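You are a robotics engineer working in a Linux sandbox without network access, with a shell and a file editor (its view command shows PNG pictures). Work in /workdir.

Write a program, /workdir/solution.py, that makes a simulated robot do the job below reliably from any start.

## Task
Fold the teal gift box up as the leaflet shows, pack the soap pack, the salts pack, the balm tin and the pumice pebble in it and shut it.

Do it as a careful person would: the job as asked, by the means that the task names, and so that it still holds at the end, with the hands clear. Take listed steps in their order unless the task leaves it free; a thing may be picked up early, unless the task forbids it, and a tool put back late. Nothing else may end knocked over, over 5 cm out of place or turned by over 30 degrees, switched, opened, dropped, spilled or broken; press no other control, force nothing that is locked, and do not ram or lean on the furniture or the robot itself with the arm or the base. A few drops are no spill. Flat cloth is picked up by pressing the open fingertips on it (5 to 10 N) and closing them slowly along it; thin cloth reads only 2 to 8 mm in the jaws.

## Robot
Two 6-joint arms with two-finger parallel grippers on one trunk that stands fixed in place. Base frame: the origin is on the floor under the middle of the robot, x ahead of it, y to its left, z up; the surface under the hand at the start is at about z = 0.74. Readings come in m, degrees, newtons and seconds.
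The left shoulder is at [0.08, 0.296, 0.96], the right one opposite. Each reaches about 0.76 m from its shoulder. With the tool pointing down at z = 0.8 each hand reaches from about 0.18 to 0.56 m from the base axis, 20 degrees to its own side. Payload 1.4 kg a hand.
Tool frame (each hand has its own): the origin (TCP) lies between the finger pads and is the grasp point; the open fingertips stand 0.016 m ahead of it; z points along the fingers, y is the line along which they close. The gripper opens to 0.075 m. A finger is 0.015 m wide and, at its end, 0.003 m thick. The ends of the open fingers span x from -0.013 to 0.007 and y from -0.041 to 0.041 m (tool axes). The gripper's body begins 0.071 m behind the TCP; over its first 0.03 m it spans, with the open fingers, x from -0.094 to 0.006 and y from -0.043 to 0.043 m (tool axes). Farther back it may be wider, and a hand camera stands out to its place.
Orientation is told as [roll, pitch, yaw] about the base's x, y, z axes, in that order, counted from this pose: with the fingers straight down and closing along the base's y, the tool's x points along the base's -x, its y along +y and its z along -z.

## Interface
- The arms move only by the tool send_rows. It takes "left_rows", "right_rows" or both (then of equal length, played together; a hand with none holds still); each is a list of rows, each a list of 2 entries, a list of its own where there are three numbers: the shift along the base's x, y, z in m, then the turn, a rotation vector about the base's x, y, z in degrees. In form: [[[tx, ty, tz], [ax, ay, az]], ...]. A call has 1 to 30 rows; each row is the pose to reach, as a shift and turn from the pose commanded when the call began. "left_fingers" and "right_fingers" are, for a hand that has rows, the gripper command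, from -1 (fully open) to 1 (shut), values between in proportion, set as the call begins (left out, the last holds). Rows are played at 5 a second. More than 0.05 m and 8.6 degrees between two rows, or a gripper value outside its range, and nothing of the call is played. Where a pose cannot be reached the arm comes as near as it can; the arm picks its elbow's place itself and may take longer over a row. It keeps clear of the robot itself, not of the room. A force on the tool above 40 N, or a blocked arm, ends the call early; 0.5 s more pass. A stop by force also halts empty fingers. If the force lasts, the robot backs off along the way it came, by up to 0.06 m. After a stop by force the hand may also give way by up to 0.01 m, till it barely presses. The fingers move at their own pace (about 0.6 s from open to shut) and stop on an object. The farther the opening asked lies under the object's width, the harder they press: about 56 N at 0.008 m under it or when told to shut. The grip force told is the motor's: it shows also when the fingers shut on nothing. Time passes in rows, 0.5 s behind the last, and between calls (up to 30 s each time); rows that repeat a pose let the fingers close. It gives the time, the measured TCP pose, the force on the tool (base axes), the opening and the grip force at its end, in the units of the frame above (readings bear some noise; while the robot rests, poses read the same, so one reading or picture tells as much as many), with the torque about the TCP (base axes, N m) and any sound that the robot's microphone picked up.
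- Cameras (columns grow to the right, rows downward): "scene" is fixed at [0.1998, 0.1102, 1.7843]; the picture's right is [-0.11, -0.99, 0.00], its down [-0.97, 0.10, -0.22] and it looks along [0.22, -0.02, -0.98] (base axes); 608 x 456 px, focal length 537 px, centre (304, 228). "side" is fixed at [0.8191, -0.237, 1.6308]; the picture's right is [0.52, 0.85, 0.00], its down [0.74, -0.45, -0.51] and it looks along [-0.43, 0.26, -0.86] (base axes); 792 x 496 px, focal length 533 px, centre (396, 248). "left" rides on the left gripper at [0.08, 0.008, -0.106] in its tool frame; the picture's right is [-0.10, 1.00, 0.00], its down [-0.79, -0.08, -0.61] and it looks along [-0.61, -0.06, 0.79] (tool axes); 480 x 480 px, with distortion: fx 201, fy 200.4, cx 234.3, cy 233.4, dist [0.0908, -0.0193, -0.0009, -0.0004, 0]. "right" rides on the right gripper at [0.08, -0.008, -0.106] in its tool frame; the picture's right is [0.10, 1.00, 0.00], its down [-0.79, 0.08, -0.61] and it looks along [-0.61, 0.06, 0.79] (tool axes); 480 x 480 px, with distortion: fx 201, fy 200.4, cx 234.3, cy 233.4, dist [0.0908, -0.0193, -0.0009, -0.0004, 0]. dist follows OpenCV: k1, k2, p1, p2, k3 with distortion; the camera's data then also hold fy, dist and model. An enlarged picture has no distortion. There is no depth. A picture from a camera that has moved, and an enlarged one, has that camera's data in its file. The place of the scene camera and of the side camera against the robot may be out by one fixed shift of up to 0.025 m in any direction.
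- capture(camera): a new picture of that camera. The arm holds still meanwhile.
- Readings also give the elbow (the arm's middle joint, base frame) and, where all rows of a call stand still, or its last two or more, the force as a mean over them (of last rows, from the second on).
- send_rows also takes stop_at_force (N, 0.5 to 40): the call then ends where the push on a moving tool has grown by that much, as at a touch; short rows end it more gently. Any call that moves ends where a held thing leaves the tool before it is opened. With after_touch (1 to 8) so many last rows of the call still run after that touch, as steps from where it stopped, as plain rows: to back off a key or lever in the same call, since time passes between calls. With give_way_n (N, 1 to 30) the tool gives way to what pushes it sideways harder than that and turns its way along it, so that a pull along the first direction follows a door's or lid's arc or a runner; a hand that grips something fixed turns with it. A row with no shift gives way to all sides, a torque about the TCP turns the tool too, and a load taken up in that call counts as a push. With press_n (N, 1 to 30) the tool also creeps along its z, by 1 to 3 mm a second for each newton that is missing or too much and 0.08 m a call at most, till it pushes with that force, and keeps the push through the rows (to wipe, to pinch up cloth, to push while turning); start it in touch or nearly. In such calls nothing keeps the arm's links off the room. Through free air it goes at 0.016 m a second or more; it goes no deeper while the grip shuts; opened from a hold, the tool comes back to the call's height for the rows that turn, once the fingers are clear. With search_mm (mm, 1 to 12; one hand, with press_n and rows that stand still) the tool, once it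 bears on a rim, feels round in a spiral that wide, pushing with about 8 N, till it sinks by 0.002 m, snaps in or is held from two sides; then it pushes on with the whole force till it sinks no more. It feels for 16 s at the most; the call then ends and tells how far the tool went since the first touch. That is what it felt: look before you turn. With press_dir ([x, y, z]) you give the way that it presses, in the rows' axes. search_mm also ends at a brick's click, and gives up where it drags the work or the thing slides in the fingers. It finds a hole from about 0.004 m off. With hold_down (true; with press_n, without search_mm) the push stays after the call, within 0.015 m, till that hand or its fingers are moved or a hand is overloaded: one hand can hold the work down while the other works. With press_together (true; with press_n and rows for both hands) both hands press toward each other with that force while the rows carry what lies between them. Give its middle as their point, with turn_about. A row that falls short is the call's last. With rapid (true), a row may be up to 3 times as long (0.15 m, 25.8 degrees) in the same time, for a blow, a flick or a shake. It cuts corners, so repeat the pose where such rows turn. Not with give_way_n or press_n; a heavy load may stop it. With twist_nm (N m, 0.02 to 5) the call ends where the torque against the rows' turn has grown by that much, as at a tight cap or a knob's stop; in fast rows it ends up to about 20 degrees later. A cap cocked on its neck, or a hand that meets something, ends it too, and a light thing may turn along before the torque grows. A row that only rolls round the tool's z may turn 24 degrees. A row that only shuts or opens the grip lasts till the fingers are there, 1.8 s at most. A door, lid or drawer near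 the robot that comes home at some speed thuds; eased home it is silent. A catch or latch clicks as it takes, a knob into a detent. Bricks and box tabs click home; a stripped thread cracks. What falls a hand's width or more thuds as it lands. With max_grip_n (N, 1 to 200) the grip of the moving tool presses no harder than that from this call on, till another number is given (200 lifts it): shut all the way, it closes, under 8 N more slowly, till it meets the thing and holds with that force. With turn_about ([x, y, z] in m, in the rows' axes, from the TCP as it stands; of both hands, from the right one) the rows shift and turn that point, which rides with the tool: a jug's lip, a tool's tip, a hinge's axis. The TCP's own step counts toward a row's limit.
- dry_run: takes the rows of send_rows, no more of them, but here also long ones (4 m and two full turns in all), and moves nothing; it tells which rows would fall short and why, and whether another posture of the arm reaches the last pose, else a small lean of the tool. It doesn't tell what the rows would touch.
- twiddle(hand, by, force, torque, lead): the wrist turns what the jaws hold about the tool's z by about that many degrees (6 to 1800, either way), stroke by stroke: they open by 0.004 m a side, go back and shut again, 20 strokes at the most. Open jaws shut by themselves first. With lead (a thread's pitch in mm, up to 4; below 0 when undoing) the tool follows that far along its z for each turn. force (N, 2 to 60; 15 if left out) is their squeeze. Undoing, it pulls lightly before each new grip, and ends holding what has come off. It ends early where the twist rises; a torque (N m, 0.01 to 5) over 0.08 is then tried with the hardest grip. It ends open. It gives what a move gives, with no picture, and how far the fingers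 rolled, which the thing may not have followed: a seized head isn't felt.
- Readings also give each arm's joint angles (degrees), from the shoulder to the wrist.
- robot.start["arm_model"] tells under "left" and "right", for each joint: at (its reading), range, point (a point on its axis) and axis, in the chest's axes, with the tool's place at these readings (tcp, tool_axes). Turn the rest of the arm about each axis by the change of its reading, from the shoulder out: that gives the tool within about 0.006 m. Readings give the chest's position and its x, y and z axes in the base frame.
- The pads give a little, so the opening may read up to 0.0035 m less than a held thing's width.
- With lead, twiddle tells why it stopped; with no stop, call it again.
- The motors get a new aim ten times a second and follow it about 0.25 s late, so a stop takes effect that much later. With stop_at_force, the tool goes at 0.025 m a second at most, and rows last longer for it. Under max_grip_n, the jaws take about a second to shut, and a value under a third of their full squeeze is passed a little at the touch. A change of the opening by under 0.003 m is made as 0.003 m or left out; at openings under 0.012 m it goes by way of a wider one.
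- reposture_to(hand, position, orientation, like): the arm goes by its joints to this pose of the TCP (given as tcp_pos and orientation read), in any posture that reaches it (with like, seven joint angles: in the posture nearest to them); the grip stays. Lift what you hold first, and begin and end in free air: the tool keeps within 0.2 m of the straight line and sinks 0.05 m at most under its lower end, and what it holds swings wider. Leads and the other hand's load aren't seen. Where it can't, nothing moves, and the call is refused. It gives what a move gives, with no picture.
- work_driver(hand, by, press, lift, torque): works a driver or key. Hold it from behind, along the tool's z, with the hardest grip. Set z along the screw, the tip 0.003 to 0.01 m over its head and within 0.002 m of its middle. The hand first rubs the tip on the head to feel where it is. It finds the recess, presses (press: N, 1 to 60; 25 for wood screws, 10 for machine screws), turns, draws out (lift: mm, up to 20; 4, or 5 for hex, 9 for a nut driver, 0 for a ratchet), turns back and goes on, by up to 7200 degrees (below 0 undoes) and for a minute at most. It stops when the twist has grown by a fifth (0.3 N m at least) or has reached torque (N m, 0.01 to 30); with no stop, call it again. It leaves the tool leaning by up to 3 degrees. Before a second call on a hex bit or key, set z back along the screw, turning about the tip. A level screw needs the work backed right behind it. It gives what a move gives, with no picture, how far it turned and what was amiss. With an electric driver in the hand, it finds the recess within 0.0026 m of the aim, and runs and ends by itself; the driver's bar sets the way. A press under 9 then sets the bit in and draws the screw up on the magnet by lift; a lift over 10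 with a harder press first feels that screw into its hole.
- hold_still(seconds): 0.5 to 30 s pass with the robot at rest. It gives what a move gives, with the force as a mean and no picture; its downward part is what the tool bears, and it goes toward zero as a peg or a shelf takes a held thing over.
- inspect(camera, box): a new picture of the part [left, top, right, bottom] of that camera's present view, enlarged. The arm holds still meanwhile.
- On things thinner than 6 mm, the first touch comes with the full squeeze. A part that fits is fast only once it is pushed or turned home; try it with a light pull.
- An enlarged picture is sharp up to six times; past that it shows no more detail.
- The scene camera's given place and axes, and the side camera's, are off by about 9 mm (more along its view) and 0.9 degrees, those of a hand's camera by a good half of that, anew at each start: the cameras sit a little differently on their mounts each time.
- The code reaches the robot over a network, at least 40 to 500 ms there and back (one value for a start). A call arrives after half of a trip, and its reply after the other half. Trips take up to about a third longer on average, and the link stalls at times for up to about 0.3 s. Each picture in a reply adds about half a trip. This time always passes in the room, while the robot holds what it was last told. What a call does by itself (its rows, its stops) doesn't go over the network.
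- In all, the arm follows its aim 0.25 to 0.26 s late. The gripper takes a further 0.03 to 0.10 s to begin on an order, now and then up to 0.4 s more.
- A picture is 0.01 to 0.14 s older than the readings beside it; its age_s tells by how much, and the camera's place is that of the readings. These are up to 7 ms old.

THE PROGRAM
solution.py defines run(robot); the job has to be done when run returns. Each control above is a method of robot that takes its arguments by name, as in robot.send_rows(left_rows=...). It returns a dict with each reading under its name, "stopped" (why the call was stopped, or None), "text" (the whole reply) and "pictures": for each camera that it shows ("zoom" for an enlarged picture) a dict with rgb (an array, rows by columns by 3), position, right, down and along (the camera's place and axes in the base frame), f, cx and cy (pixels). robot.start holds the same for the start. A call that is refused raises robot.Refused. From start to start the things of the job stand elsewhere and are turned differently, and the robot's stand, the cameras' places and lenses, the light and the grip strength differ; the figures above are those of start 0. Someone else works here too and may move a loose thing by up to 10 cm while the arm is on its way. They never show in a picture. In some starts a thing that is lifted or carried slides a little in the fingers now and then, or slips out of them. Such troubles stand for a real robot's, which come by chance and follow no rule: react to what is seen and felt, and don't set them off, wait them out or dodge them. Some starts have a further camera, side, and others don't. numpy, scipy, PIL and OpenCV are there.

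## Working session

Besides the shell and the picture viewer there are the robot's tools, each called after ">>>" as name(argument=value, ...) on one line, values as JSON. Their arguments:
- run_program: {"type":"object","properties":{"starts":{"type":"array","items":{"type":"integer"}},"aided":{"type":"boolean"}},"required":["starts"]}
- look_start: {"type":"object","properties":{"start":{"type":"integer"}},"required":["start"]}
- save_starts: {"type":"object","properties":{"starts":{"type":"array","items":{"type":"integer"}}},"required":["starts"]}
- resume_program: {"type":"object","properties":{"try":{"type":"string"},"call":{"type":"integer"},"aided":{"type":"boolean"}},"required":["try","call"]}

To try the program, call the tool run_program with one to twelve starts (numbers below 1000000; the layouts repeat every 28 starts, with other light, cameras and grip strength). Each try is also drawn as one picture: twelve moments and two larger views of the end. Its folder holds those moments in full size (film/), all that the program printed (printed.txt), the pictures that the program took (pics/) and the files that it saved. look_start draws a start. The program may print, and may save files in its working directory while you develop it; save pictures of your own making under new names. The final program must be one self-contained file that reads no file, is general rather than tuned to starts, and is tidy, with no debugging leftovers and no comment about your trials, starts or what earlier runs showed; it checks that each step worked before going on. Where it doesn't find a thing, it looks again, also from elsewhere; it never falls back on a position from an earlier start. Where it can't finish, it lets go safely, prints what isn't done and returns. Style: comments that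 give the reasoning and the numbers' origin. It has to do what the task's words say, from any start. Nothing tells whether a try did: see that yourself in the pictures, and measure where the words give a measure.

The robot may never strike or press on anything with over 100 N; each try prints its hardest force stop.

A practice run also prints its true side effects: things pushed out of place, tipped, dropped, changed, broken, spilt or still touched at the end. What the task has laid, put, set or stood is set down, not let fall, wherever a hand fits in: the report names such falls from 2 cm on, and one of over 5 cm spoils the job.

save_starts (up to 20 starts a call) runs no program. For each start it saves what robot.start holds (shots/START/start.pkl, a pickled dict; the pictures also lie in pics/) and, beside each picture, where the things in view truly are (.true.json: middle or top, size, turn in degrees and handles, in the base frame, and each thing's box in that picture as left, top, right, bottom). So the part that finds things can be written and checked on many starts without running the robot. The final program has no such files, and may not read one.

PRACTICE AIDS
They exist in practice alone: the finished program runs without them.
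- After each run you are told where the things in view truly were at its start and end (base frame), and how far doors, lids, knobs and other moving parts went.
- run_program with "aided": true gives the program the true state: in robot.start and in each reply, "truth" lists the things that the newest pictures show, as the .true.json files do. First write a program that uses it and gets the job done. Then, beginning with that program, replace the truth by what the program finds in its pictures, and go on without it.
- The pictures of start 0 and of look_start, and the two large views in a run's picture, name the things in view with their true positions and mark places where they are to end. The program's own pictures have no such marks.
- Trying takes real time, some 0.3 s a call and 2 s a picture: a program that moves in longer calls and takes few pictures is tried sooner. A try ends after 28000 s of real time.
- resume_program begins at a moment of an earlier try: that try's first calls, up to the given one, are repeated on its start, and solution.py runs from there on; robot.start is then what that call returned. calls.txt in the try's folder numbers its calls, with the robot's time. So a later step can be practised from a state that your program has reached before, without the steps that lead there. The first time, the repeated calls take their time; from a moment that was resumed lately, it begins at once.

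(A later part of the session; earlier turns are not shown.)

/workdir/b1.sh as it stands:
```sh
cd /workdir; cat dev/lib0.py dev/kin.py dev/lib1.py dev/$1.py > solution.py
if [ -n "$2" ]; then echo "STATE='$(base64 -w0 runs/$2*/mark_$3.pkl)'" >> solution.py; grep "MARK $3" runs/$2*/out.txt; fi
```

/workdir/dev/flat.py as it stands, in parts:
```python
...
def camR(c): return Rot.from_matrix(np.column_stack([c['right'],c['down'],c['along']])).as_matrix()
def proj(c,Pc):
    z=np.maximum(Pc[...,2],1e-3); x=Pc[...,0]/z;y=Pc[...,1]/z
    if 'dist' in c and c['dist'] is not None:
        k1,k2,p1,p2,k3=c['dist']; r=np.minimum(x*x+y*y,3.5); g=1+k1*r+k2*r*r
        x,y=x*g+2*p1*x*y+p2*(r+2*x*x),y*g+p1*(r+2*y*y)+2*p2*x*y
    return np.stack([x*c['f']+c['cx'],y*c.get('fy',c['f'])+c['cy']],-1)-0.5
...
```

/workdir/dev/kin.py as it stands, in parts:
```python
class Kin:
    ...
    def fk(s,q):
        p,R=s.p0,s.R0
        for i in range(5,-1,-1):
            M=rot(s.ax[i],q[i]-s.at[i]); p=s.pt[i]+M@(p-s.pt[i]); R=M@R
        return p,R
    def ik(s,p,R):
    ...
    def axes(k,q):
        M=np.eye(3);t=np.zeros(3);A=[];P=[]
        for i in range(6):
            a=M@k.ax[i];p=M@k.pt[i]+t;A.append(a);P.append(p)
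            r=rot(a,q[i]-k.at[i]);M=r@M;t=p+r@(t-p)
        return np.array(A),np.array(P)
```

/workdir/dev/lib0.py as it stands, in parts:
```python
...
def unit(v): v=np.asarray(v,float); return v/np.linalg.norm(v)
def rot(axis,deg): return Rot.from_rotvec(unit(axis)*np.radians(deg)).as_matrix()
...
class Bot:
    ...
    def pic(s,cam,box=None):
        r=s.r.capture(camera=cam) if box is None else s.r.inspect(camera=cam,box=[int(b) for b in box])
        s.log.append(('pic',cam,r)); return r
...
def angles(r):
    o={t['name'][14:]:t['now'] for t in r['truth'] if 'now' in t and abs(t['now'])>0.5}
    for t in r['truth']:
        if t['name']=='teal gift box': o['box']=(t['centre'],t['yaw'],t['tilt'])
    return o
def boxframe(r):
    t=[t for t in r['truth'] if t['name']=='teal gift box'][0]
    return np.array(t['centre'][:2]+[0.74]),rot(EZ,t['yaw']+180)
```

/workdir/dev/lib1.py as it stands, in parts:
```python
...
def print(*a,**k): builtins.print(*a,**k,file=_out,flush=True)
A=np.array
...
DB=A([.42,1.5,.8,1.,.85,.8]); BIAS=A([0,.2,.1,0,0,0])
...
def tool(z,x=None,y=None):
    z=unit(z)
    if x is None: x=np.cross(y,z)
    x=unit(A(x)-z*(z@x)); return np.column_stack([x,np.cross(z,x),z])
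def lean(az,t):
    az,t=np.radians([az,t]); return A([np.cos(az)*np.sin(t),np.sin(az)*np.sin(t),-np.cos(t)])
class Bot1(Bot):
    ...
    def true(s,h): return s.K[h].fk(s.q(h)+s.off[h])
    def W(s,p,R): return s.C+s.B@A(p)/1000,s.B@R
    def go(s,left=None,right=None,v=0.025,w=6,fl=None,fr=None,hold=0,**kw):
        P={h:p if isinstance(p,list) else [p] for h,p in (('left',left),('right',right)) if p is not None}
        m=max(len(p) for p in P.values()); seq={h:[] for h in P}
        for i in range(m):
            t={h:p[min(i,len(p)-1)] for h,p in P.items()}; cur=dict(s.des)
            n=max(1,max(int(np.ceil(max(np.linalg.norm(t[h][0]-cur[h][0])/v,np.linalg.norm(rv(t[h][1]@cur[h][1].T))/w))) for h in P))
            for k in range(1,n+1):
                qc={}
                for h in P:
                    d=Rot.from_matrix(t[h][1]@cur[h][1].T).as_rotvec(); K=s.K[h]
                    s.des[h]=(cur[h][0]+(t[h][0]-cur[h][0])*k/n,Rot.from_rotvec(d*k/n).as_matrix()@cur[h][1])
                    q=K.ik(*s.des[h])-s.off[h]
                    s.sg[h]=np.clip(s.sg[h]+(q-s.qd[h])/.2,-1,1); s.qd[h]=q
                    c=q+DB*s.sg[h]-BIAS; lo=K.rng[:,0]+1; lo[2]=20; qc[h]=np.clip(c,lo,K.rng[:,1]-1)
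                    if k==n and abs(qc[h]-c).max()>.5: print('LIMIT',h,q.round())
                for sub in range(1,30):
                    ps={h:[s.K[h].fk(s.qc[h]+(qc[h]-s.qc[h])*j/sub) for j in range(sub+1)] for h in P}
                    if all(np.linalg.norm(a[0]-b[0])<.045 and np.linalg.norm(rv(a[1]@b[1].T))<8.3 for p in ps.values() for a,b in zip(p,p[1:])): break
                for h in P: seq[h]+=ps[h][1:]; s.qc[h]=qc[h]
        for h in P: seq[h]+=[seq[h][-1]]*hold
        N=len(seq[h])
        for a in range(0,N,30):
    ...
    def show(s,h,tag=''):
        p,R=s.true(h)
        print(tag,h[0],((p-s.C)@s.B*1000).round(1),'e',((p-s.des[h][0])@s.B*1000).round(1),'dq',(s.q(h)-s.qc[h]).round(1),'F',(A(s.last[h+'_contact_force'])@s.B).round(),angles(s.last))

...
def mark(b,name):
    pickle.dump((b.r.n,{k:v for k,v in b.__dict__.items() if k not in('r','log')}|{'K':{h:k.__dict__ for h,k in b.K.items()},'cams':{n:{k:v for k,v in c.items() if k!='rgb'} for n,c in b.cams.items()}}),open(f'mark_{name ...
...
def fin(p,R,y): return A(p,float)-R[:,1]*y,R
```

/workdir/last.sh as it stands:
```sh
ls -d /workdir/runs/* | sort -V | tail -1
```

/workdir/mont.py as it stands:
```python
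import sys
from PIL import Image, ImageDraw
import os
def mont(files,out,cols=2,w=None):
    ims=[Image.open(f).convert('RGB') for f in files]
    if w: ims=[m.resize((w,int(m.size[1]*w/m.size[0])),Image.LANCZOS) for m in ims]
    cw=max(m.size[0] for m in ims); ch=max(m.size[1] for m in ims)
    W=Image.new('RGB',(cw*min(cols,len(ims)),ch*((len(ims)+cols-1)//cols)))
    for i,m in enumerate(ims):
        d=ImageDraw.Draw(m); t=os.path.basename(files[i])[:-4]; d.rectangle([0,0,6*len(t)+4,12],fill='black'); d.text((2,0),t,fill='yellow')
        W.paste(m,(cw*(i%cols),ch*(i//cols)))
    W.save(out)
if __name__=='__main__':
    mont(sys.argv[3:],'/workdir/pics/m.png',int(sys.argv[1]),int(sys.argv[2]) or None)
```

View /workdir/pics/m.png

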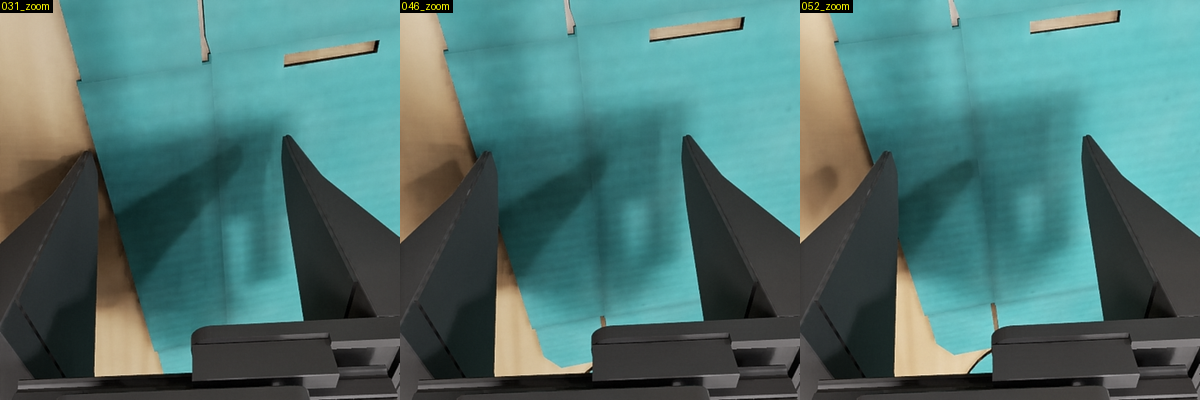

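```bash
cd /workdir; cat > dev/e6.py <<'E'
def main(b):
    W=b.W
    Rr=tool(lean(60,30),x=[-1,-.5,0])
    b.go(right=W([12,-104,-35],Rr),v=.006); b.show('right')
    b.pic('side')
    for ln,push in ((10,35),(0,35),(22,35),(10,55)):
        print('---',ln,push)
        b.C,b.B=boxframe(b.last)
        Rl=tool(lean(0,ln),x=[0,1,0]); F=lambda x,z: W(*fin([x,50,z],Rl,-37.5))
        b.go(left=F(-153,25)); b.go(left=F(-153,-3),v=.005); b.show('left')
        for z in (-1,3,6,10,15):
            b.go(left=F(-150+push,z),v=.003); b.show('left',z)
        if angles(b.last).get('right side',0)>5: break
        b.go(left=F(-140,25))
    b.pic('left',[130,160,350,320])
    mark(b,'b')
E
./b1.sh e6 012 a
```

```text
MARK a 21
```

>>> resume_program(try="012_start0", call=21, aided=true)

```text
start 0: the program ran to its end; ended at 95 s after 68 calls; force stops 0; side effects: gift box back is still touched; picture: runs/013_start0/film.png
truly, at the start (base frame, m): teal gift box middle [0.386, 0.062, 0.741], turned -159.0 degrees; soap pack middle [0.326, 0.433, 0.751], turned -120.0 degrees; teal gift box inside top [0.387, 0.061, 0.743], turned -159.0 degrees; salts pack middle [0.531, -0.302, 0.751], turned -141.0 degrees; balm tin middle [0.316, -0.292, 0.75], turned 1.0 degrees; pumice pebble middle [0.446, 0.416, 0.751], turned 67.0 degrees; teal gift box inner wall middle [0.325, 0.221, 0.741], turned to 0.0 degrees (shut 90.0, open 0.0); teal gift box right back ear middle [0.311, -0.091, 0.741], turned to 0.0 degrees (shut 90.0, open 0.0); teal gift box wall top middle [0.335, 0.196, 0.741], turned to -0.0 degrees (shut 90.0, open 0.0); teal gift box front wall middle [0.344, 0.17, 0.741], turned to -0.0 degrees (shut 90.0, open 0.0); teal gift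 box right lid wing middle [0.361, -0.194, 0.741], turned to 0.0 degrees (shut 90.0, open 0.0); teal gift box back wall middle [0.428, -0.046, 0.741], turned to -0.0 degrees (shut 90.0, open 0.0); teal gift box right side middle [0.269, 0.017, 0.741], turned to 0.0 degrees (shut 90.0, open 0.0); teal gift box left front ear middle [0.461, 0.217, 0.741], turned to -0.0 degrees (shut 90.0, open 0.0); teal gift box right front ear middle [0.227, 0.126, 0.741], turned to -0.0 degrees (shut 90.0, open 0.0); teal gift box lid middle [0.468, -0.149, 0.741], turned to 0.0 degrees (shut 90.0, open 0.0)
truly, at the end (base frame, m): teal gift box middle [0.458, 0.088, 0.741], turned -178.0 degrees; soap pack middle [0.326, 0.433, 0.751], turned -120.0 degrees; teal gift box inside top [0.458, 0.086, 0.743], turned -178.0 degrees; salts pack middle [0.531, -0.304, 0.751], turned -142.0 degrees; balm tin middle [0.316, -0.292, 0.75], turned 1.0 degrees; pumice pebble middle [0.446, 0.416, 0.751], turned 67.0 degrees; teal gift box back wall middle [0.462, -0.028, 0.741], turned to -0.0 degrees (shut 90.0, open 0.0); teal gift box right side middle [0.333, 0.084, 0.742], turned to 1.3 degrees (shut 90.0, open 0.0); teal gift box right front ear middle [0.329, 0.201, 0.742], turned to -0.1 degrees (shut 90.0, open 0.0); teal gift box left back ear middle [0.588, -0.023, 0.742], turned to 0.9 degrees (shut 90.0, open 0.0); teal gift box lid middle [0.466, -0.138, 0.741], turned to 0.0 degrees (shut 90.0, open 0.0); teal gift box right back ear middle [0.337, -0.031, 0.742], turned to 0.9 degrees (shut 90.0, open 0.0); teal gift box front wall middle [0.454, 0.204, 0.742], turned to 0.0 degrees (shut 90.0, open 0.0); teal gift box left side middle [0.584, 0.092, 0.742], turned to 0.0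 degrees (shut 90.0, open 0.0); teal gift box left lid wing middle [0.582, -0.137, 0.742], turned to 0.0 degrees (shut 90.0, open 0.0); teal gift box wall top middle [0.454, 0.231, 0.742], turned to 0.5 degrees (shut 90.0, open 0.0)
truly, parts that move: teal gift box inner wall turns from 90 (shut) to 0 (open) degrees: 0 at the start, 0 to 0 on the way, -0 at the end; teal gift box right back ear turns from 90 (shut) to 0 (open) degrees: 0 at the start, 0 to 2.7 on the way, 0.9 at the end; teal gift box wall top turns from 90 (shut) to 0 (open) degrees: -0 at the start, -0 to 0.6 on the way, 0.5 at the end; teal gift box front wall turns from 90 (shut) to 0 (open) degrees: -0 at the start, -0 to 1 on the way, 0 at the end; teal gift box right lid wing turns from 90 (shut) to 0 (open) degrees: 0 at the start, 0 to 0 on the way, 0 at the end; teal gift box back wall turns from 90 (shut) to 0 (open) degrees: -0 at the start, -0 to 3 on the way, -0 at the end; teal gift box right side turns from 90 (shut) to 0 (open) degrees: 0 at the start, 0 to 1.4 on the way, 1.3 at the end; teal gift box left front ear turns from 90 (shut) to 0 (open) degrees: -0 at the start, -0 to -0 on the way, 0 at the end
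```

```bash
cd /workdir; R=$(./last.sh); cat $R/out.txt; python3 mont.py 3 400 $(ls $R/pics/*zoom.png | tail -6)
```

```text
 r [ 21.9 -98.1   1.7] e [ 9.9  5.9 36.7] dq [-0.9 -5.  -2.   4.  -3.8  1. ] F [-0. -4. 19.] {'box': ([0.416, 0.071, 0.741], -169.0, 0)}
--- 10 35
 l [-116.8   51.3    6.9] e [-0.7  1.3  3.3] dq [ 0.2 -1.7 -1.   2.2 -0.6  0.6] F [-1. -1.  9.] {'box': ([0.417, 0.072, 0.741], -169.0, 0)}
-1 l [-102.    56.6    3.5] e [-24.    6.6  -2. ] dq [ 1.3 -1.5  1.4  2.6 -2.7  1.6] F [-8.  4.  5.] {'box': ([0.425, 0.077, 0.742], -170.0, 0)}
3 l [-96.7  58.6   5.8] e [-18.6   8.6  -3.7] dq [ 0.7  1.8  1.5  2.  -2.1  0.9] F [-2. -0. -6.] {'box': ([0.429, 0.078, 0.742], -170.0, 0)}
6 l [-96.6  58.6   7.8] e [-18.6   8.6  -4.7] dq [ 0.7  2.   1.5  1.8 -2.1  0.9] F [-2.  1. -5.] {'back wall': 0.9, 'left back ear': 0.8, 'right back ear': 0.8, 'box': ([0.429, 0.079, 0.743], -171.0, 1)}
10 l [-96.2  59.4  10.7] e [-18.1   9.4  -5.9] dq [ 0.6  2.1  1.6  1.5 -2.   0.9] F [-4.  1. -5.] {'back wall': 1.9, 'right side': 0.9, 'left back ear': 1.7, 'right back ear': 1.7, 'box': ([0.429, 0.079, 0.744], -171.0, 2)}
15 l [-87.9  52.4  21.2] e [-9.9  2.4 -0.3] dq [ 0.6  1.5  1.   0.8 -1.1  0.8] F [-1. -1. -3.] {'right side': 1.2, 'left back ear': 1.2, 'right back ear': 1.2, 'box': ([0.43, 0.079, 0.741], -171.0, 0)}
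--- 0 35
 l [-116.6   50.5    2.4] e [-1.1  0.5  5.4] dq [ 0.4 -2.2 -0.8  2.2  0.5  0.6] F [-2. -1. 10.] {'right side': 1.2, 'left back ear': 1.2, 'right back ear': 1.2, 'box': ([0.43, 0.079, 0.741], -171.0, 0)}
-1 l [-97.6  53.6   4.9] e [-20.1   3.6   5.9] dq [ 1.2 -2.1  1.   3.2 -1.5  1.3] F [-9.  4.  6.] {'right side': 1.2, 'left back ear': 1.2, 'right back ear': 1.2, 'box': ([0.43, 0.08, 0.741], -171.0, 0)}
3 l [-88.   52.8   5.7] e [-10.5   2.8   2.7] dq [ 0.4  1.3  0.9  1.4 -1.   0.7] F [-3.  1. -2.] {'right side': 1.2, 'left back ear': 1.2, 'right back ear': 1.2, 'box': ([0.431, 0.08, 0.741], -171.0, 0)}
6 l [-86.1  52.7   5.6] e [-8.6  2.7 -0.4] dq [ 0.3  1.7  1.   0.5 -0.8  0.6] F [-1. -1. -4.] {'right side': 1.2, 'left back ear': 1.2, 'right back ear': 1.2, 'box': ([0.431, 0.08, 0.741], -171.0, 0)}
10 l [-83.   50.2   9.8] e [-5.5  0.2 -0.2] dq [ 0.2  1.7  0.9 -0.1 -0.8  0.6] F [-1. -0. -4.] {'right side': 1.2, 'left back ear': 1.1, 'right back ear': 1.2, 'box': ([0.431, 0.08, 0.741], -171.0, 0)}
15 l [-81.   48.2  14.6] e [-3.5 -1.8 -0.4] dq [ 0.2  1.6  1.  -0.8 -0.8  0.5] F [-1. -1. -4.] {'right side': 1.2, 'left back ear': 1.1, 'right back ear': 1.2, 'box': ([0.431, 0.08, 0.741], -171.0, 0)}
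--- 22 35
 l [-119.3   51.6   15.5] e [-1.1  1.6  4.4] dq [-0.3 -2.  -1.   2.7 -0.6 -0.7] F [-0.  0. 10.] {'right side': 1.2, 'left back ear': 1.1, 'right back ear': 1.2, 'box': ([0.431, 0.08, 0.741], -171.0, 0)}
-1 l [-113.2   53.6   10. ] e [-33.    3.6  -3. ] dq [ 1.9 -2.3  1.   5.2 -4.8  2.3] F [-13.   3.  12.] {'right side': 1.2, 'left back ear': 1.1, 'right back ear': 1.2, 'box': ([0.431, 0.081, 0.741], -171.0, 0)}
3 l [-102.4   59.6   14. ] e [-22.2   9.6  -3. ] dq [ 0.7  1.1  1.   4.3 -3.   1.4] F [-4.  0. -2.] {'back wall': 0.7, 'right side': 1.2, 'left back ear': 1.1, 'right back ear': 1.2, 'box': ([0.439, 0.084, 0.743], -173.0, 1)}
6 l [-101.4   60.1   14.5] e [-21.1  10.1  -5.6] dq [ 0.7  1.6  1.1  3.7 -2.7  1. ] F [-4. -0. -5.] {'back wall': 0.8, 'right side': 1.2, 'left back ear': 1.1, 'right back ear': 1.1, 'box': ([0.44, 0.084, 0.743], -173.0, 1)}
10 l [-100.6   60.5   16.1] e [-20.4  10.5  -7.9] dq [ 0.6  2.   1.3  3.  -2.6  1. ] F [-2. -1. -5.] {'back wall': 1.3, 'right side': 1.2, 'left back ear': 1.2, 'right back ear': 1.2, 'box': ([0.44, 0.084, 0.744], -173.0, 1)}
15 l [-100.3   60.    20.4] e [-20.1  10.   -8.6] dq [ 0.6  2.1  1.4  2.6 -2.6  1. ] F [-3.  1. -5.] {'back wall': 2.9, 'right side': 1.2, 'left back ear': 2.7, 'right back ear': 2.7, 'box': ([0.44, 0.084, 0.746], -173.0, 3)}
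--- 10 55
 l [-118.4   50.9    6.5] e [-2.3  0.9  3. ] dq [ 0.5 -2.  -0.6  2.   0.6  0.7] F [-1. -1.  9.] {'right side': 1.2, 'left back ear': 0.8, 'front wall': 1.0, 'right back ear': 0.8, 'wall top': 0.6, 'box': ([0.441, 0.085, 0.741], -173.0, 0)}
-1 l [-94.   62.7   1.5] e [-35.9  12.7  -4.1] dq [ 1.2 -1.5  2.1  5.1 -2.8  1. ] F [-11.   5.   6.] {'left back ear': 0.8, 'front wall': 0.7, 'right back ear': 0.8, 'wall top': 0.6, 'box': ([0.454, 0.087, 0.741], -177.0, 0)}
3 l [-90.4  64.1   3.4] e [-32.4  14.1  -6.1] dq [ 0.8  1.9  2.   4.4 -2.4  1. ] F [-3. -0. -5.] {'left back ear': 0.8, 'front wall': 0.7, 'right back ear': 0.8, 'wall top': 0.6, 'box': ([0.456, 0.087, 0.742], -177.0, 0)}
6 l [-89.2  65.1   5.5] e [-31.1  15.1  -7. ] dq [ 0.8  2.1  2.1  4.1 -1.9  1. ] F [-4.  1. -5.] {'back wall': 0.7, 'left back ear': 0.8, 'front wall': 0.7, 'right back ear': 0.8, 'wall top': 0.6, 'box': ([0.457, 0.088, 0.743], -178.0, 1)}
10 l [-88.7  65.4   7.7] e [-30.6  15.4  -8.8] dq [ 0.7  2.3  2.3  3.6 -1.9  1. ] F [-4.  1. -5.] {'back wall': 1.6, 'right side': 0.8, 'left back ear': 1.5, 'front wall': 0.7, 'right back ear': 1.4, 'wall top': 0.6, 'box': ([0.458, 0.088, 0.744], -178.0, 2)}
15 l [-88.2  64.9  12. ] e [-30.2  14.9  -9.5] dq [ 0.7  2.3  2.4  3.2 -1.9  1. ] F [-5.  2. -5.] {'back wall': 3.0, 'right side': 1.4, 'left back ear': 2.8, 'front wall': 0.7, 'right back ear': 2.7, 'wall top': 0.6, 'box': ([0.458, 0.088, 0.746], -178.0, 3)}
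MARK b 89
```

```bash
cd /workdir
cat > dev/e6.py <<'E'
def main(b):
    W=b.W
    Rr=tool(lean(60,30),x=[-1,-.5,0])
    b.go(right=W([20,-100,30],Rr))
    Rr=tool(lean(75,35),x=[0,-1,0])
    b.go(right=W([45,5,30],Rr))
    b.go(right=W([45,5,-25],Rr),v=.006); b.show('right')
    b.pic('side')
    b.C,b.B=boxframe(b.last)
    Rl=tool(lean(0,15),x=[0,1,0]); F=lambda x,z: W(*fin([x,25,z],Rl,-37.5))
    def arc(a,r): return F(-101.5-r*np.cos(np.radians(a)),r*np.sin(np.radians(a)))
    b.go(left=F(-153,25)); b.go(left=F(-153,-3),v=.005); b.show('left')
    for x,z in ((-115,-1),(-115,6),(-115,15),(-113,25),(-110,35),(-105,40)):
        b.go(left=F(x,z),v=.003); b.show('left',z)
    mark(b,'b')
    b.pic('left')
    for x,z in ((-135,35),(-150,25),(-100,35),(-90,35),(-130,35),(-80,35),(-70,35),(-120,35),(-120,35),(-60,30),(-50,25),(-120,35)):
        b.go(left=F(x,z),v=.005); b.show('left',x)
    b.last=b.r.hold_still(seconds=10); b.show('left')
    b.pic('left'); b.pic('side')
    mark(b,'c')
E
./b1.sh e6 012 a
```

```text
MARK a 21
```

>>> resume_program(try="012_start0", call=21, aided=true)

```text
start 0: the program ran to its end; ended at 40 s after 12 calls; force stops 0; side effects: gift box is still touched; picture: runs/014_start0/film.png
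truly, at the start (base frame, m): teal gift box middle [0.386, 0.062, 0.741], turned -159.0 degrees; soap pack middle [0.326, 0.433, 0.751], turned -120.0 degrees; teal gift box inside top [0.387, 0.061, 0.743], turned -159.0 degrees; salts pack middle [0.531, -0.302, 0.751], turned -141.0 degrees; balm tin middle [0.316, -0.292, 0.75], turned 1.0 degrees; pumice pebble middle [0.446, 0.416, 0.751], turned 67.0 degrees; teal gift box inner wall middle [0.325, 0.221, 0.741], turned to 0.0 degrees (shut 90.0, open 0.0); teal gift box right back ear middle [0.311, -0.091, 0.741], turned to 0.0 degrees (shut 90.0, open 0.0); teal gift box wall top middle [0.335, 0.196, 0.741], turned to -0.0 degrees (shut 90.0, open 0.0); teal gift box front wall middle [0.344, 0.17, 0.741], turned to -0.0 degrees (shut 90.0, open 0.0); teal gift box right lid wing middle [0.361, -0.194, 0.741], turned to 0.0 degrees (shut 90.0, open 0.0); teal gift box back wall middle [0.428, -0.046, 0.741], turned to -0.0 degrees (shut 90.0, open 0.0); teal gift box right side middle [0.269, 0.017, 0.741], turned to 0.0 degrees (shut 90.0, open 0.0); teal gift box left front ear middle [0.461, 0.217, 0.741], turned to -0.0 degrees (shut 90.0, open 0.0); teal gift box right front ear middle [0.227, 0.126, 0.741], turned to -0.0 degrees (shut 90.0, open 0.0); teal gift box lid middle [0.468, -0.149, 0.741], turned to 0.0 degrees (shut 90.0, open 0.0)
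truly, at the end (base frame, m): teal gift box middle [0.423, 0.081, 0.741], turned -169.0 degrees; soap pack middle [0.326, 0.433, 0.751], turned -120.0 degrees; teal gift box inside top [0.423, 0.079, 0.743], turned -169.0 degrees; salts pack middle [0.531, -0.304, 0.751], turned -142.0 degrees; balm tin middle [0.316, -0.292, 0.75], turned 1.0 degrees; pumice pebble middle [0.446, 0.416, 0.751], turned 67.0 degrees; teal gift box right side middle [0.3, 0.056, 0.742], turned to 0.0 degrees (shut 90.0, open 0.0); teal gift box left side middle [0.546, 0.105, 0.742], turned to 0.0 degrees (shut 90.0, open 0.0); teal gift box right front ear middle [0.277, 0.172, 0.742], turned to 0.0 degrees (shut 90.0, open 0.0); teal gift box back wall middle [0.445, -0.033, 0.741], turned to 0.0 degrees (shut 90.0, open 0.0); teal gift box front wall middle [0.4, 0.194, 0.742], turned to 0.0 degrees (shut 90.0, open 0.0); teal gift box left back ear middle [0.568, -0.008, 0.742], turned to 0.0 degrees (shut 90.0, open 0.0); teal gift box left front ear middle [0.523, 0.22, 0.742], turned to 0.0 degrees (shut 90.0, open 0.0); teal gift box right back ear middle [0.322, -0.057, 0.742], turned to 0.0 degrees (shut 90.0, open 0.0); teal gift box wall top middle [0.395, 0.221, 0.742], turned to -0.0 degrees (shut 90.0, open 0.0); teal gift box inner wall middle [0.39, 0.248, 0.742], turned to -0.0 degrees (shut 90.0, open 0.0)
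truly, parts that move: teal gift box inner wall turns from 90 (shut) to 0 (open) degrees: 0 at the start, 0 to 0 on the way, -0 at the end; teal gift box right back ear turns from 90 (shut) to 0 (open) degrees: 0 at the start, 0 to 0 on the way, 0 at the end; teal gift box wall top turns from 90 (shut) to 0 (open) degrees: -0 at the start, -0 to -0 on the way, -0 at the end; teal gift box front wall turns from 90 (shut) to 0 (open) degrees: -0 at the start, -0 to -0 on the way, 0 at the end; teal gift box right lid wing turns from 90 (shut) to 0 (open) degrees: 0 at the start, 0 to 0 on the way, 0 at the end; teal gift box back wall turns from 90 (shut) to 0 (open) degrees: -0 at the start, -0 to -0 on the way, 0 at the end; teal gift box right side turns from 90 (shut) to 0 (open) degrees: 0 at the start, 0 to 0 on the way, 0 at the end; teal gift box left front ear turns from 90 (shut) to 0 (open) degrees: -0 at the start, -0 to -0 on the way, 0 at the end
```

```bash
cd /workdir; R=$(./last.sh); cat $R/out.txt; python3 mont.py 3 500 $(ls $R/pics/*.png | tail -3)
```

```text
 r [53.3 15.9  5.5] e [ 8.3 10.9 30.5] dq [-0.1 -4.4 -0.8  1.1 -0.1  0.7] F [-8. -5. 12.] {'box': ([0.422, 0.079, 0.741], -169.0, 0)}
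 l [-116.6   26.9   10.9] e [0.2 1.9 4.2] dq [-0.5 -1.9 -0.9  2.2 -0.6 -0.8] F [0. 0. 9.] {'box': ([0.423, 0.081, 0.741], -169.0, 0)}
DRY left hand would fall short: row 8, 9, 10, 11, 12, 13 (row 8: the arm would meet the other arm; short by 0.005 m and 0.0 degrees; no clear posture reaches the last pose from here; it does with the tool turned by [12.0, -8.0, 3.0] degrees about the base axes)
~~~^^^
  File "solution.py", line 192, in main
    b.go(left=F(x,z),v=.003); b.show('left',z)
    ~~~~^^^^^^^^^^^^^^^^^^^^
  File "solution.py", line 147, in go
    if 'short' in d['text'] and not hasattr(s,'nodry'): print('DRY',d['text'][:400]); raise SystemError('dry')
                                                                                      ^^^^^^^^^^^^^^^^^^^^^^^^
SystemError: dry
```

```bash
cd /workdir; cat > dev/body.py <<'E'
def _line(a,b,r,n):
    r=np.broadcast_to(r,2); return np.column_stack([np.linspace(a,b,n),np.linspace(r[0],r[1],n)])
def hand_balls(w):
    "mm, tool frame, origin at the fingertips"
    B=[_line([-44,0,-190],[-44,0,-115],33,5),_line([-20,0,-140],[65,0,-135],8,7),[[86,0,-133,25]]]
    for x in (-6,-44,-82): B.append(_line([x,-34,-92],[x,34,-92],13,5))
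    for s in (1,-1):
        h=w/2
        B+=[_line([2,s*(h+1),-3],[1,s*(h+4),-26],(3,5),5),_line([-4,s*(h+1),-3],[-19,s*(h+4),-26],(3,5),5),
            _line([-1,s*(h+6),-34],[-8,s*(h+15),-70],(7,15),4),_line([-22,s*(h+6),-34],[-42,s*(h+15),-70],(7,15),4),[[-75,s*(h+15),-77,13]]]
    return np.vstack(B)/1000
def balls(K,q,w):
    a,P=K.axes(q); p,R=K.fk(q); W=p+R@K.wrist
    H=hand_balls(w); H[:,:3]=H[:,:3]@R.T+p
    o=a[4]*K.s5; f=rot(a[1],13.77)@unit(P[3]-P[2]); knee=P[3]-f*.245
    return np.vstack([H,_line(P[1],P[2],.042,6),_line(knee,P[3]-f*.04,.036,6),_line(P[3]-a[3]*.012,P[3]+a[3]*.012,.039,2),
       _line(W+o*.06,W+o*.075,.036,2),_line(P[3]+o*.03,W+o*.04,.032,3)])
def gap(a,b):
    return (np.linalg.norm(a[:,None,:3]-b[None,:,:3],axis=2)-a[:,None,3]-b[None,:,3]).min()
def bar_gap(a):
    a=a[a[:,0]>-1]; n=len(hand_balls(0)); a=np.vstack([a[:n],a[n+9:]])
    d=np.maximum(np.abs(a[:,:3]-[0,0,.868])-[.14,.42,.025],0); return (np.linalg.norm(d,axis=1)-a[:,3]).min()
E
cat > dev/a5.py <<'E'
for f in 'lib0 kin flat body'.split(): exec(open(f'dev/{f}.py').read())
import glob
st=pickle.load(open('shots/0/start.pkl','rb'))
K={h:Kin(st['arm_model'][h],np.array(st['chest position'])) for h in('left','right')}
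T=[];Q=[];Js=[];Fs=[]
for f in glob.glob('runs/009*/log.pkl')+glob.glob('runs/01[0-4]*/log.pkl'):
  for t,qc,r in pickle.load(open(f,'rb')):
    if t!='go': continue
    for h,k in K.items():
        q=np.array(r[h+'_joint angles'])[[0,1,3,4,5,6]]; a,P=k.axes(q)
        J=np.hstack([np.cross(a,np.array(r[h+'_tcp_pos'])-P),a]); Js.append(J); Q.append(np.radians(q-qc[h])); Fs.append(r[h+'_contact_force']+r[h+'_moment'])
Js=np.array(Js);Q=np.array(Q);Fs=np.array(Fs); T=np.einsum('nij,nj->ni',Js,Fs)
np.set_printoptions(precision=1)
X=np.c_[Q,np.ones(len(Q))]; M=np.linalg.lstsq(X,T,rcond=None)[0].T; print(M,(T-X@M.T).std(0))
out=[]
for s,cam in ((5,'scene'),(2,'side'),(9,'side')):
    st=pickle.load(open(f'shots/{s}/start.pkl','rb')); c=st['pictures'][cam]; im=cv2.resize(c['rgb'][...,::-1],None,fx=2,fy=2); U=[]
    for h,k in K.items():
        Bl=balls(k,np.array(st[h+'_joint angles'])[[0,1,3,4,5,6]],75); Pc=(Bl[:,:3]-c['position'])@camR(c); uv=proj(c,Pc)*2; m=np.zeros(im.shape[:2],'u1')
        for u,r in zip(uv,Bl[:,3]/Pc[:,2]*c['f']*2): cv2.circle(m,tuple(int(x) for x in u),int(r),1,-1)
        cv2.drawContours(im,cv2.findContours(m,cv2.RETR_LIST,1)[0],-1,(0,0,255),1); U.append(uv[2])
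    u=np.mean(U,0).astype(int); x=max(0,u[0]-330); y=max(0,u[1]-250); out.append(cv2.resize(im[y:y+500,x:x+660],(660,500)))
cv2.imwrite('pics/m.png',np.hstack(out[:2]))
E
python3 dev/a5.py
```

```text
[[ 54.8   2.7  -1.   -0.3   1.1  -1.5   0. ]
 [  2.6  33.8  65.   -1.2  17.9 -10.1  -0.1]
 [ 11.2 -13.7  96.5   2.6  10.2  -0.9  -0.2]
 [  9.5 -23.1  50.4   5.    6.4  -0.2  -0.1]
 [ -4.3  -2.4   4.4   0.3   8.  -14.4  -0. ]
 [  7.3  -1.   -0.4  -0.4  -1.1   6.    0. ]] [0.3 0.6 0.5 0.3 0.2 0.1]
```

View /workdir/pics/m.png

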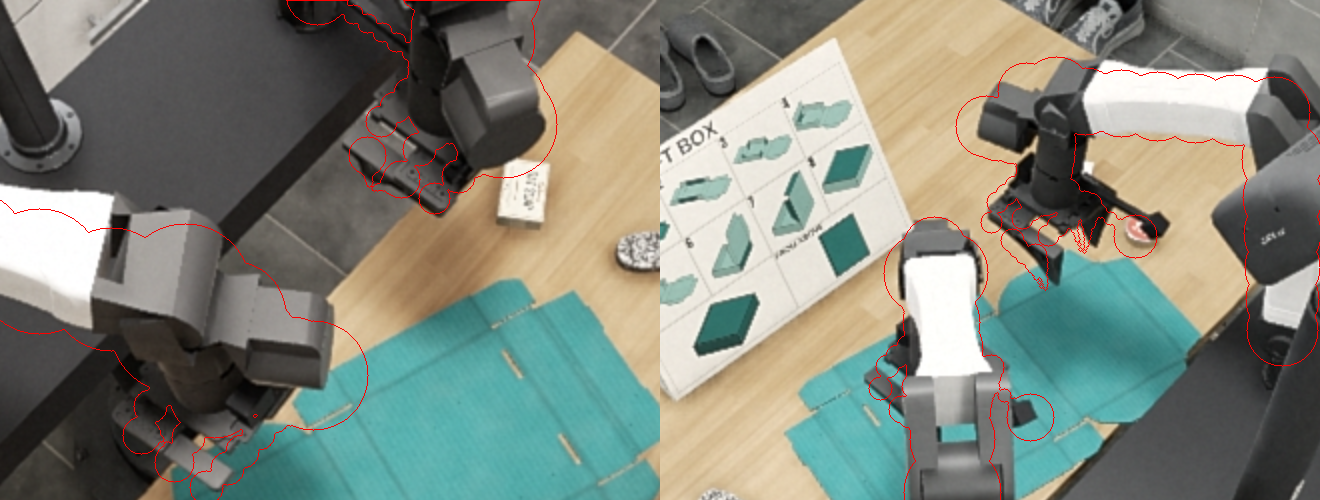

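```bash
cd /workdir; sed -i '/^X=np.c_/,$d' dev/a5.py; cat >> dev/a5.py <<'E'
def model(x):
    kp=np.exp(x[:6]); w=np.exp(np.r_[0,x[6:11]]); lam=np.exp(x[11:13])
    Jw=Js*w[None,:,None]; H=np.einsum('nij,nik->njk',Jw,Jw)+np.diag(np.repeat(lam,3))
    return np.linalg.solve(H,np.einsum('nij,ni->nj',Jw,Q*kp*w)[...,None])[...,0]
o=least_squares(lambda x:((model(x)-Fs)*[1,1,1,20,20,20]).ravel(),np.r_[np.log([80,80,80,20,10,10]),np.zeros(5),-7,0],loss='soft_l1')
np.set_printoptions(precision=3);print(np.exp(o.x),o.fun.reshape(-1,6).std(0))
E
python3 dev/a5.py
```

```text
[ 57.26   71.952  89.794  17.385  18.3    22.195   0.493 565.511   0.802   1.147   1.393   0.002   6.771] [1.363 1.015 1.472 1.399 1.356 0.844]
```

```bash
cd /workdir
python3 - <<'E'
s=open('dev/lib1.py').read()
s=s.replace("    def W(s,p,R): return s.C+s.B@A(p)/1000,s.B@R","    def W(s,p,R,F=(0,0,0)): return s.C+s.B@A(p)/1000,s.B@R,s.B@A(F,float)")
s=s.replace("t={h:p[min(i,len(p)-1)] for h,p in P.items()}; cur=dict(s.des)","t={h:(*p[min(i,len(p)-1)],np.zeros(3))[:3] for h,p in P.items()}; cur={h:(*d,np.zeros(3))[:3] for h,d in s.des.items()}")
s=s.replace("/w))) for h in P))","/w,np.linalg.norm(t[h][2]-cur[h][2])/3))) for h in P))")
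s=s.replace("Rot.from_rotvec(d*k/n).as_matrix()@cur[h][1])\n","Rot.from_rotvec(d*k/n).as_matrix()@cur[h][1],cur[h][2]+(t[h][2]-cur[h][2])*k/n)\n")
s=s.replace("c=q+DB*s.sg[h]-BIAS;","ax,Pj=K.axes(q); c=q+DB*s.sg[h]-BIAS+np.degrees(np.cross(ax,s.des[h][0]-Pj)@s.des[h][2]/KP);")
s=s.replace("DB=A(","KP=A([80,80,80,10,10,10.]); DB=A(")
s+='''
def margin(K,q): return min((q-K.rng[:,0]-[0,0,24,0,15,0]).min(),(K.rng[:,1]-q-[0,0,0,0,15,0]).min())
def best(b,h,p,others,w=0,wo=75,leans=(0,15,30,45),pref=.15):
    o='left' if h=='right' else 'right'
    O=np.vstack([balls(b.K[o],b.K[o].ik(*x[:2]),wo) for x in others]); res=[]
    for ln in leans:
        for az in (range(0,360,20) if ln else [0]):
            for ro in range(0,360,30):
                R=tool(lean(az,ln),x=lean(ro,90)); q=b.K[h].ik(*b.W(p,R)[:2]); m=margin(b.K[h],q)
                if m<6: continue
                Bl=balls(b.K[h],q,w); g=min(gap(Bl,O),bar_gap(Bl)+.02)*1000
                if Bl[12,2]<.74+.08: continue
                res.append((min(g,60)-pref*ln+min(m,20)*.3,ln,az,ro,g))
    r=max(res); print('best',np.round(r)); return tool(lean(r[2],r[1]),x=lean(r[3],90))
'''
open('dev/lib1.py','w').write(s)
s=open('dev/e6.py').read()
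s=s.replace("""    Rr=tool(lean(75,35),x=[0,-1,0])
    b.go(right=W([45,5,30],Rr))
    b.go(right=W([45,5,-25],Rr),v=.006); b.show('right')""","""    Rl=tool(lean(0,15),x=[0,1,0]); H=A([75,-15,3.])
    Rr=best(b,'right',H,[W(*fin([x,25,z],Rl,-37.5)) for x,z in((-115,0),(-60,30))])
    b.go(right=W(H+[0,0,30],Rr))
    b.go(right=[W(H,Rr),W(H,Rr,[0,0,-15])],v=.006); b.show('right')""")
open('dev/e6.py','w').write(s)
E
sed -i 's#dev/kin.py#dev/kin.py dev/body.py#' b1.sh; ./b1.sh e6 012 a
```

```text
MARK a 21
```

>>> resume_program(try="012_start0", call=21, aided=true)

```text
start 0: the program ran to its end; ended at 27 s after 0 calls; force stops 0; side effects: gift box back is still touched; picture: runs/015_start0/film.png
truly, at the start (base frame, m): teal gift box middle [0.386, 0.062, 0.741], turned -159.0 degrees; soap pack middle [0.326, 0.433, 0.751], turned -120.0 degrees; teal gift box inside top [0.387, 0.061, 0.743], turned -159.0 degrees; salts pack middle [0.531, -0.302, 0.751], turned -141.0 degrees; balm tin middle [0.316, -0.292, 0.75], turned 1.0 degrees; pumice pebble middle [0.446, 0.416, 0.751], turned 67.0 degrees; teal gift box inner wall middle [0.325, 0.221, 0.741], turned to 0.0 degrees (shut 90.0, open 0.0); teal gift box right back ear middle [0.311, -0.091, 0.741], turned to 0.0 degrees (shut 90.0, open 0.0); teal gift box wall top middle [0.335, 0.196, 0.741], turned to -0.0 degrees (shut 90.0, open 0.0); teal gift box front wall middle [0.344, 0.17, 0.741], turned to -0.0 degrees (shut 90.0, open 0.0); teal gift box right lid wing middle [0.361, -0.194, 0.741], turned to 0.0 degrees (shut 90.0, open 0.0); teal gift box back wall middle [0.428, -0.046, 0.741], turned to -0.0 degrees (shut 90.0, open 0.0); teal gift box right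 side middle [0.269, 0.017, 0.741], turned to 0.0 degrees (shut 90.0, open 0.0); teal gift box left front ear middle [0.461, 0.217, 0.741], turned to -0.0 degrees (shut 90.0, open 0.0); teal gift box right front ear middle [0.227, 0.126, 0.741], turned to -0.0 degrees (shut 90.0, open 0.0); teal gift box lid middle [0.468, -0.149, 0.741], turned to 0.0 degrees (shut 90.0, open 0.0)
truly, at the end (base frame, m): teal gift box middle [0.416, 0.071, 0.741], turned -169.0 degrees; soap pack middle [0.326, 0.433, 0.751], turned -120.0 degrees; teal gift box inside top [0.417, 0.069, 0.743], turned -169.0 degrees; salts pack middle [0.531, -0.304, 0.751], turned -142.0 degrees; balm tin middle [0.316, -0.292, 0.75], turned 1.0 degrees; pumice pebble middle [0.446, 0.416, 0.751], turned 67.0 degrees; teal gift box back wall middle [0.439, -0.043, 0.741], turned to 0.0 degrees (shut 90.0, open 0.0); teal gift box right side middle [0.293, 0.047, 0.742], turned to 0.0 degrees (shut 90.0, open 0.0); teal gift box right front ear middle [0.27, 0.162, 0.742], turned to 0.0 degrees (shut 90.0, open 0.0); teal gift box left back ear middle [0.562, -0.018, 0.742], turned to 0.0 degrees (shut 90.0, open 0.0); teal gift box lid middle [0.46, -0.151, 0.741], turned to 0.0 degrees (shut 90.0, open 0.0); teal gift box front wall middle [0.394, 0.185, 0.742], turned to 0.0 degrees (shut 90.0, open 0.0); teal gift box right back ear middle [0.315, -0.066, 0.742], turned to 0.0 degrees (shut 90.0, open 0.0); teal gift box left side middle [0.54, 0.095, 0.742], turned to 0.0 degrees (shut 90.0, open 0.0); teal gift box wall top middle [0.389, 0.211, 0.742], turned to -0.0 degrees (shut 90.0, open 0.0); teal gift box left lid wing middle [0.574, -0.132, 0.742], turned to 0.0 degrees (shut 90.0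, open 0.0)
truly, parts that move: teal gift box inner wall turns from 90 (shut) to 0 (open) degrees: 0 at the start, 0 to 0 on the way, 0 at the end; teal gift box right back ear turns from 90 (shut) to 0 (open) degrees: 0 at the start, 0 to 0 on the way, 0 at the end; teal gift box wall top turns from 90 (shut) to 0 (open) degrees: -0 at the start, -0 to -0 on the way, -0 at the end; teal gift box front wall turns from 90 (shut) to 0 (open) degrees: -0 at the start, -0 to -0 on the way, 0 at the end; teal gift box right lid wing turns from 90 (shut) to 0 (open) degrees: 0 at the start, 0 to 0 on the way, 0 at the end; teal gift box back wall turns from 90 (shut) to 0 (open) degrees: -0 at the start, -0 to -0 on the way, 0 at the end; teal gift box right side turns from 90 (shut) to 0 (open) degrees: 0 at the start, 0 to 0 on the way, 0 at the end; teal gift box left front ear turns from 90 (shut) to 0 (open) degrees: -0 at the start, -0 to -0 on the way, -0 at the end
```

```bash
cd /workdir; R=$(./last.sh); cat $R/out.txt; python3 mont.py 3 500 $(ls $R/pics/*.png | tail -3)
```

```text
Traceback (most recent call last):
  File "solution.py", line 196, in run
    try: main(b)
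         ~~~~^^^
  File "solution.py", line 218, in main
    b.go(right=W([20,-100,30],Rr))
    ~~~~^^^^^^^^^^^^^^^^^^^^^^^^^^
  File "solution.py", line 152, in go
    q=K.ik(*s.des[h])-s.off[h]
      ~~~~^^^^^^^^^^^
TypeError: Kin.ik() takes 3 positional arguments but 4 were given
ls: cannot access '/workdir/runs/015_start0/pics/*.png': No such file or directory
Traceback (most recent call last):
  File "/workdir/mont.py", line 14, in <module>
    mont(sys.argv[3:],'/workdir/pics/m.png',int(sys.argv[1]),int(sys.argv[2]) or None)
    ~~~~^^^^^^^^^^^^^^^^^^^^^^^^^^^^^^^^^^^^^^^^^^^^^^^^^^^^^^^^^^^^^^^^^^^^^^^^^^^^^^
  File "/workdir/mont.py", line 7, in mont
    cw=max(m.size[0] for m in ims); ch=max(m.size[1] for m in ims)
ValueError: max() iterable argument is empty
```

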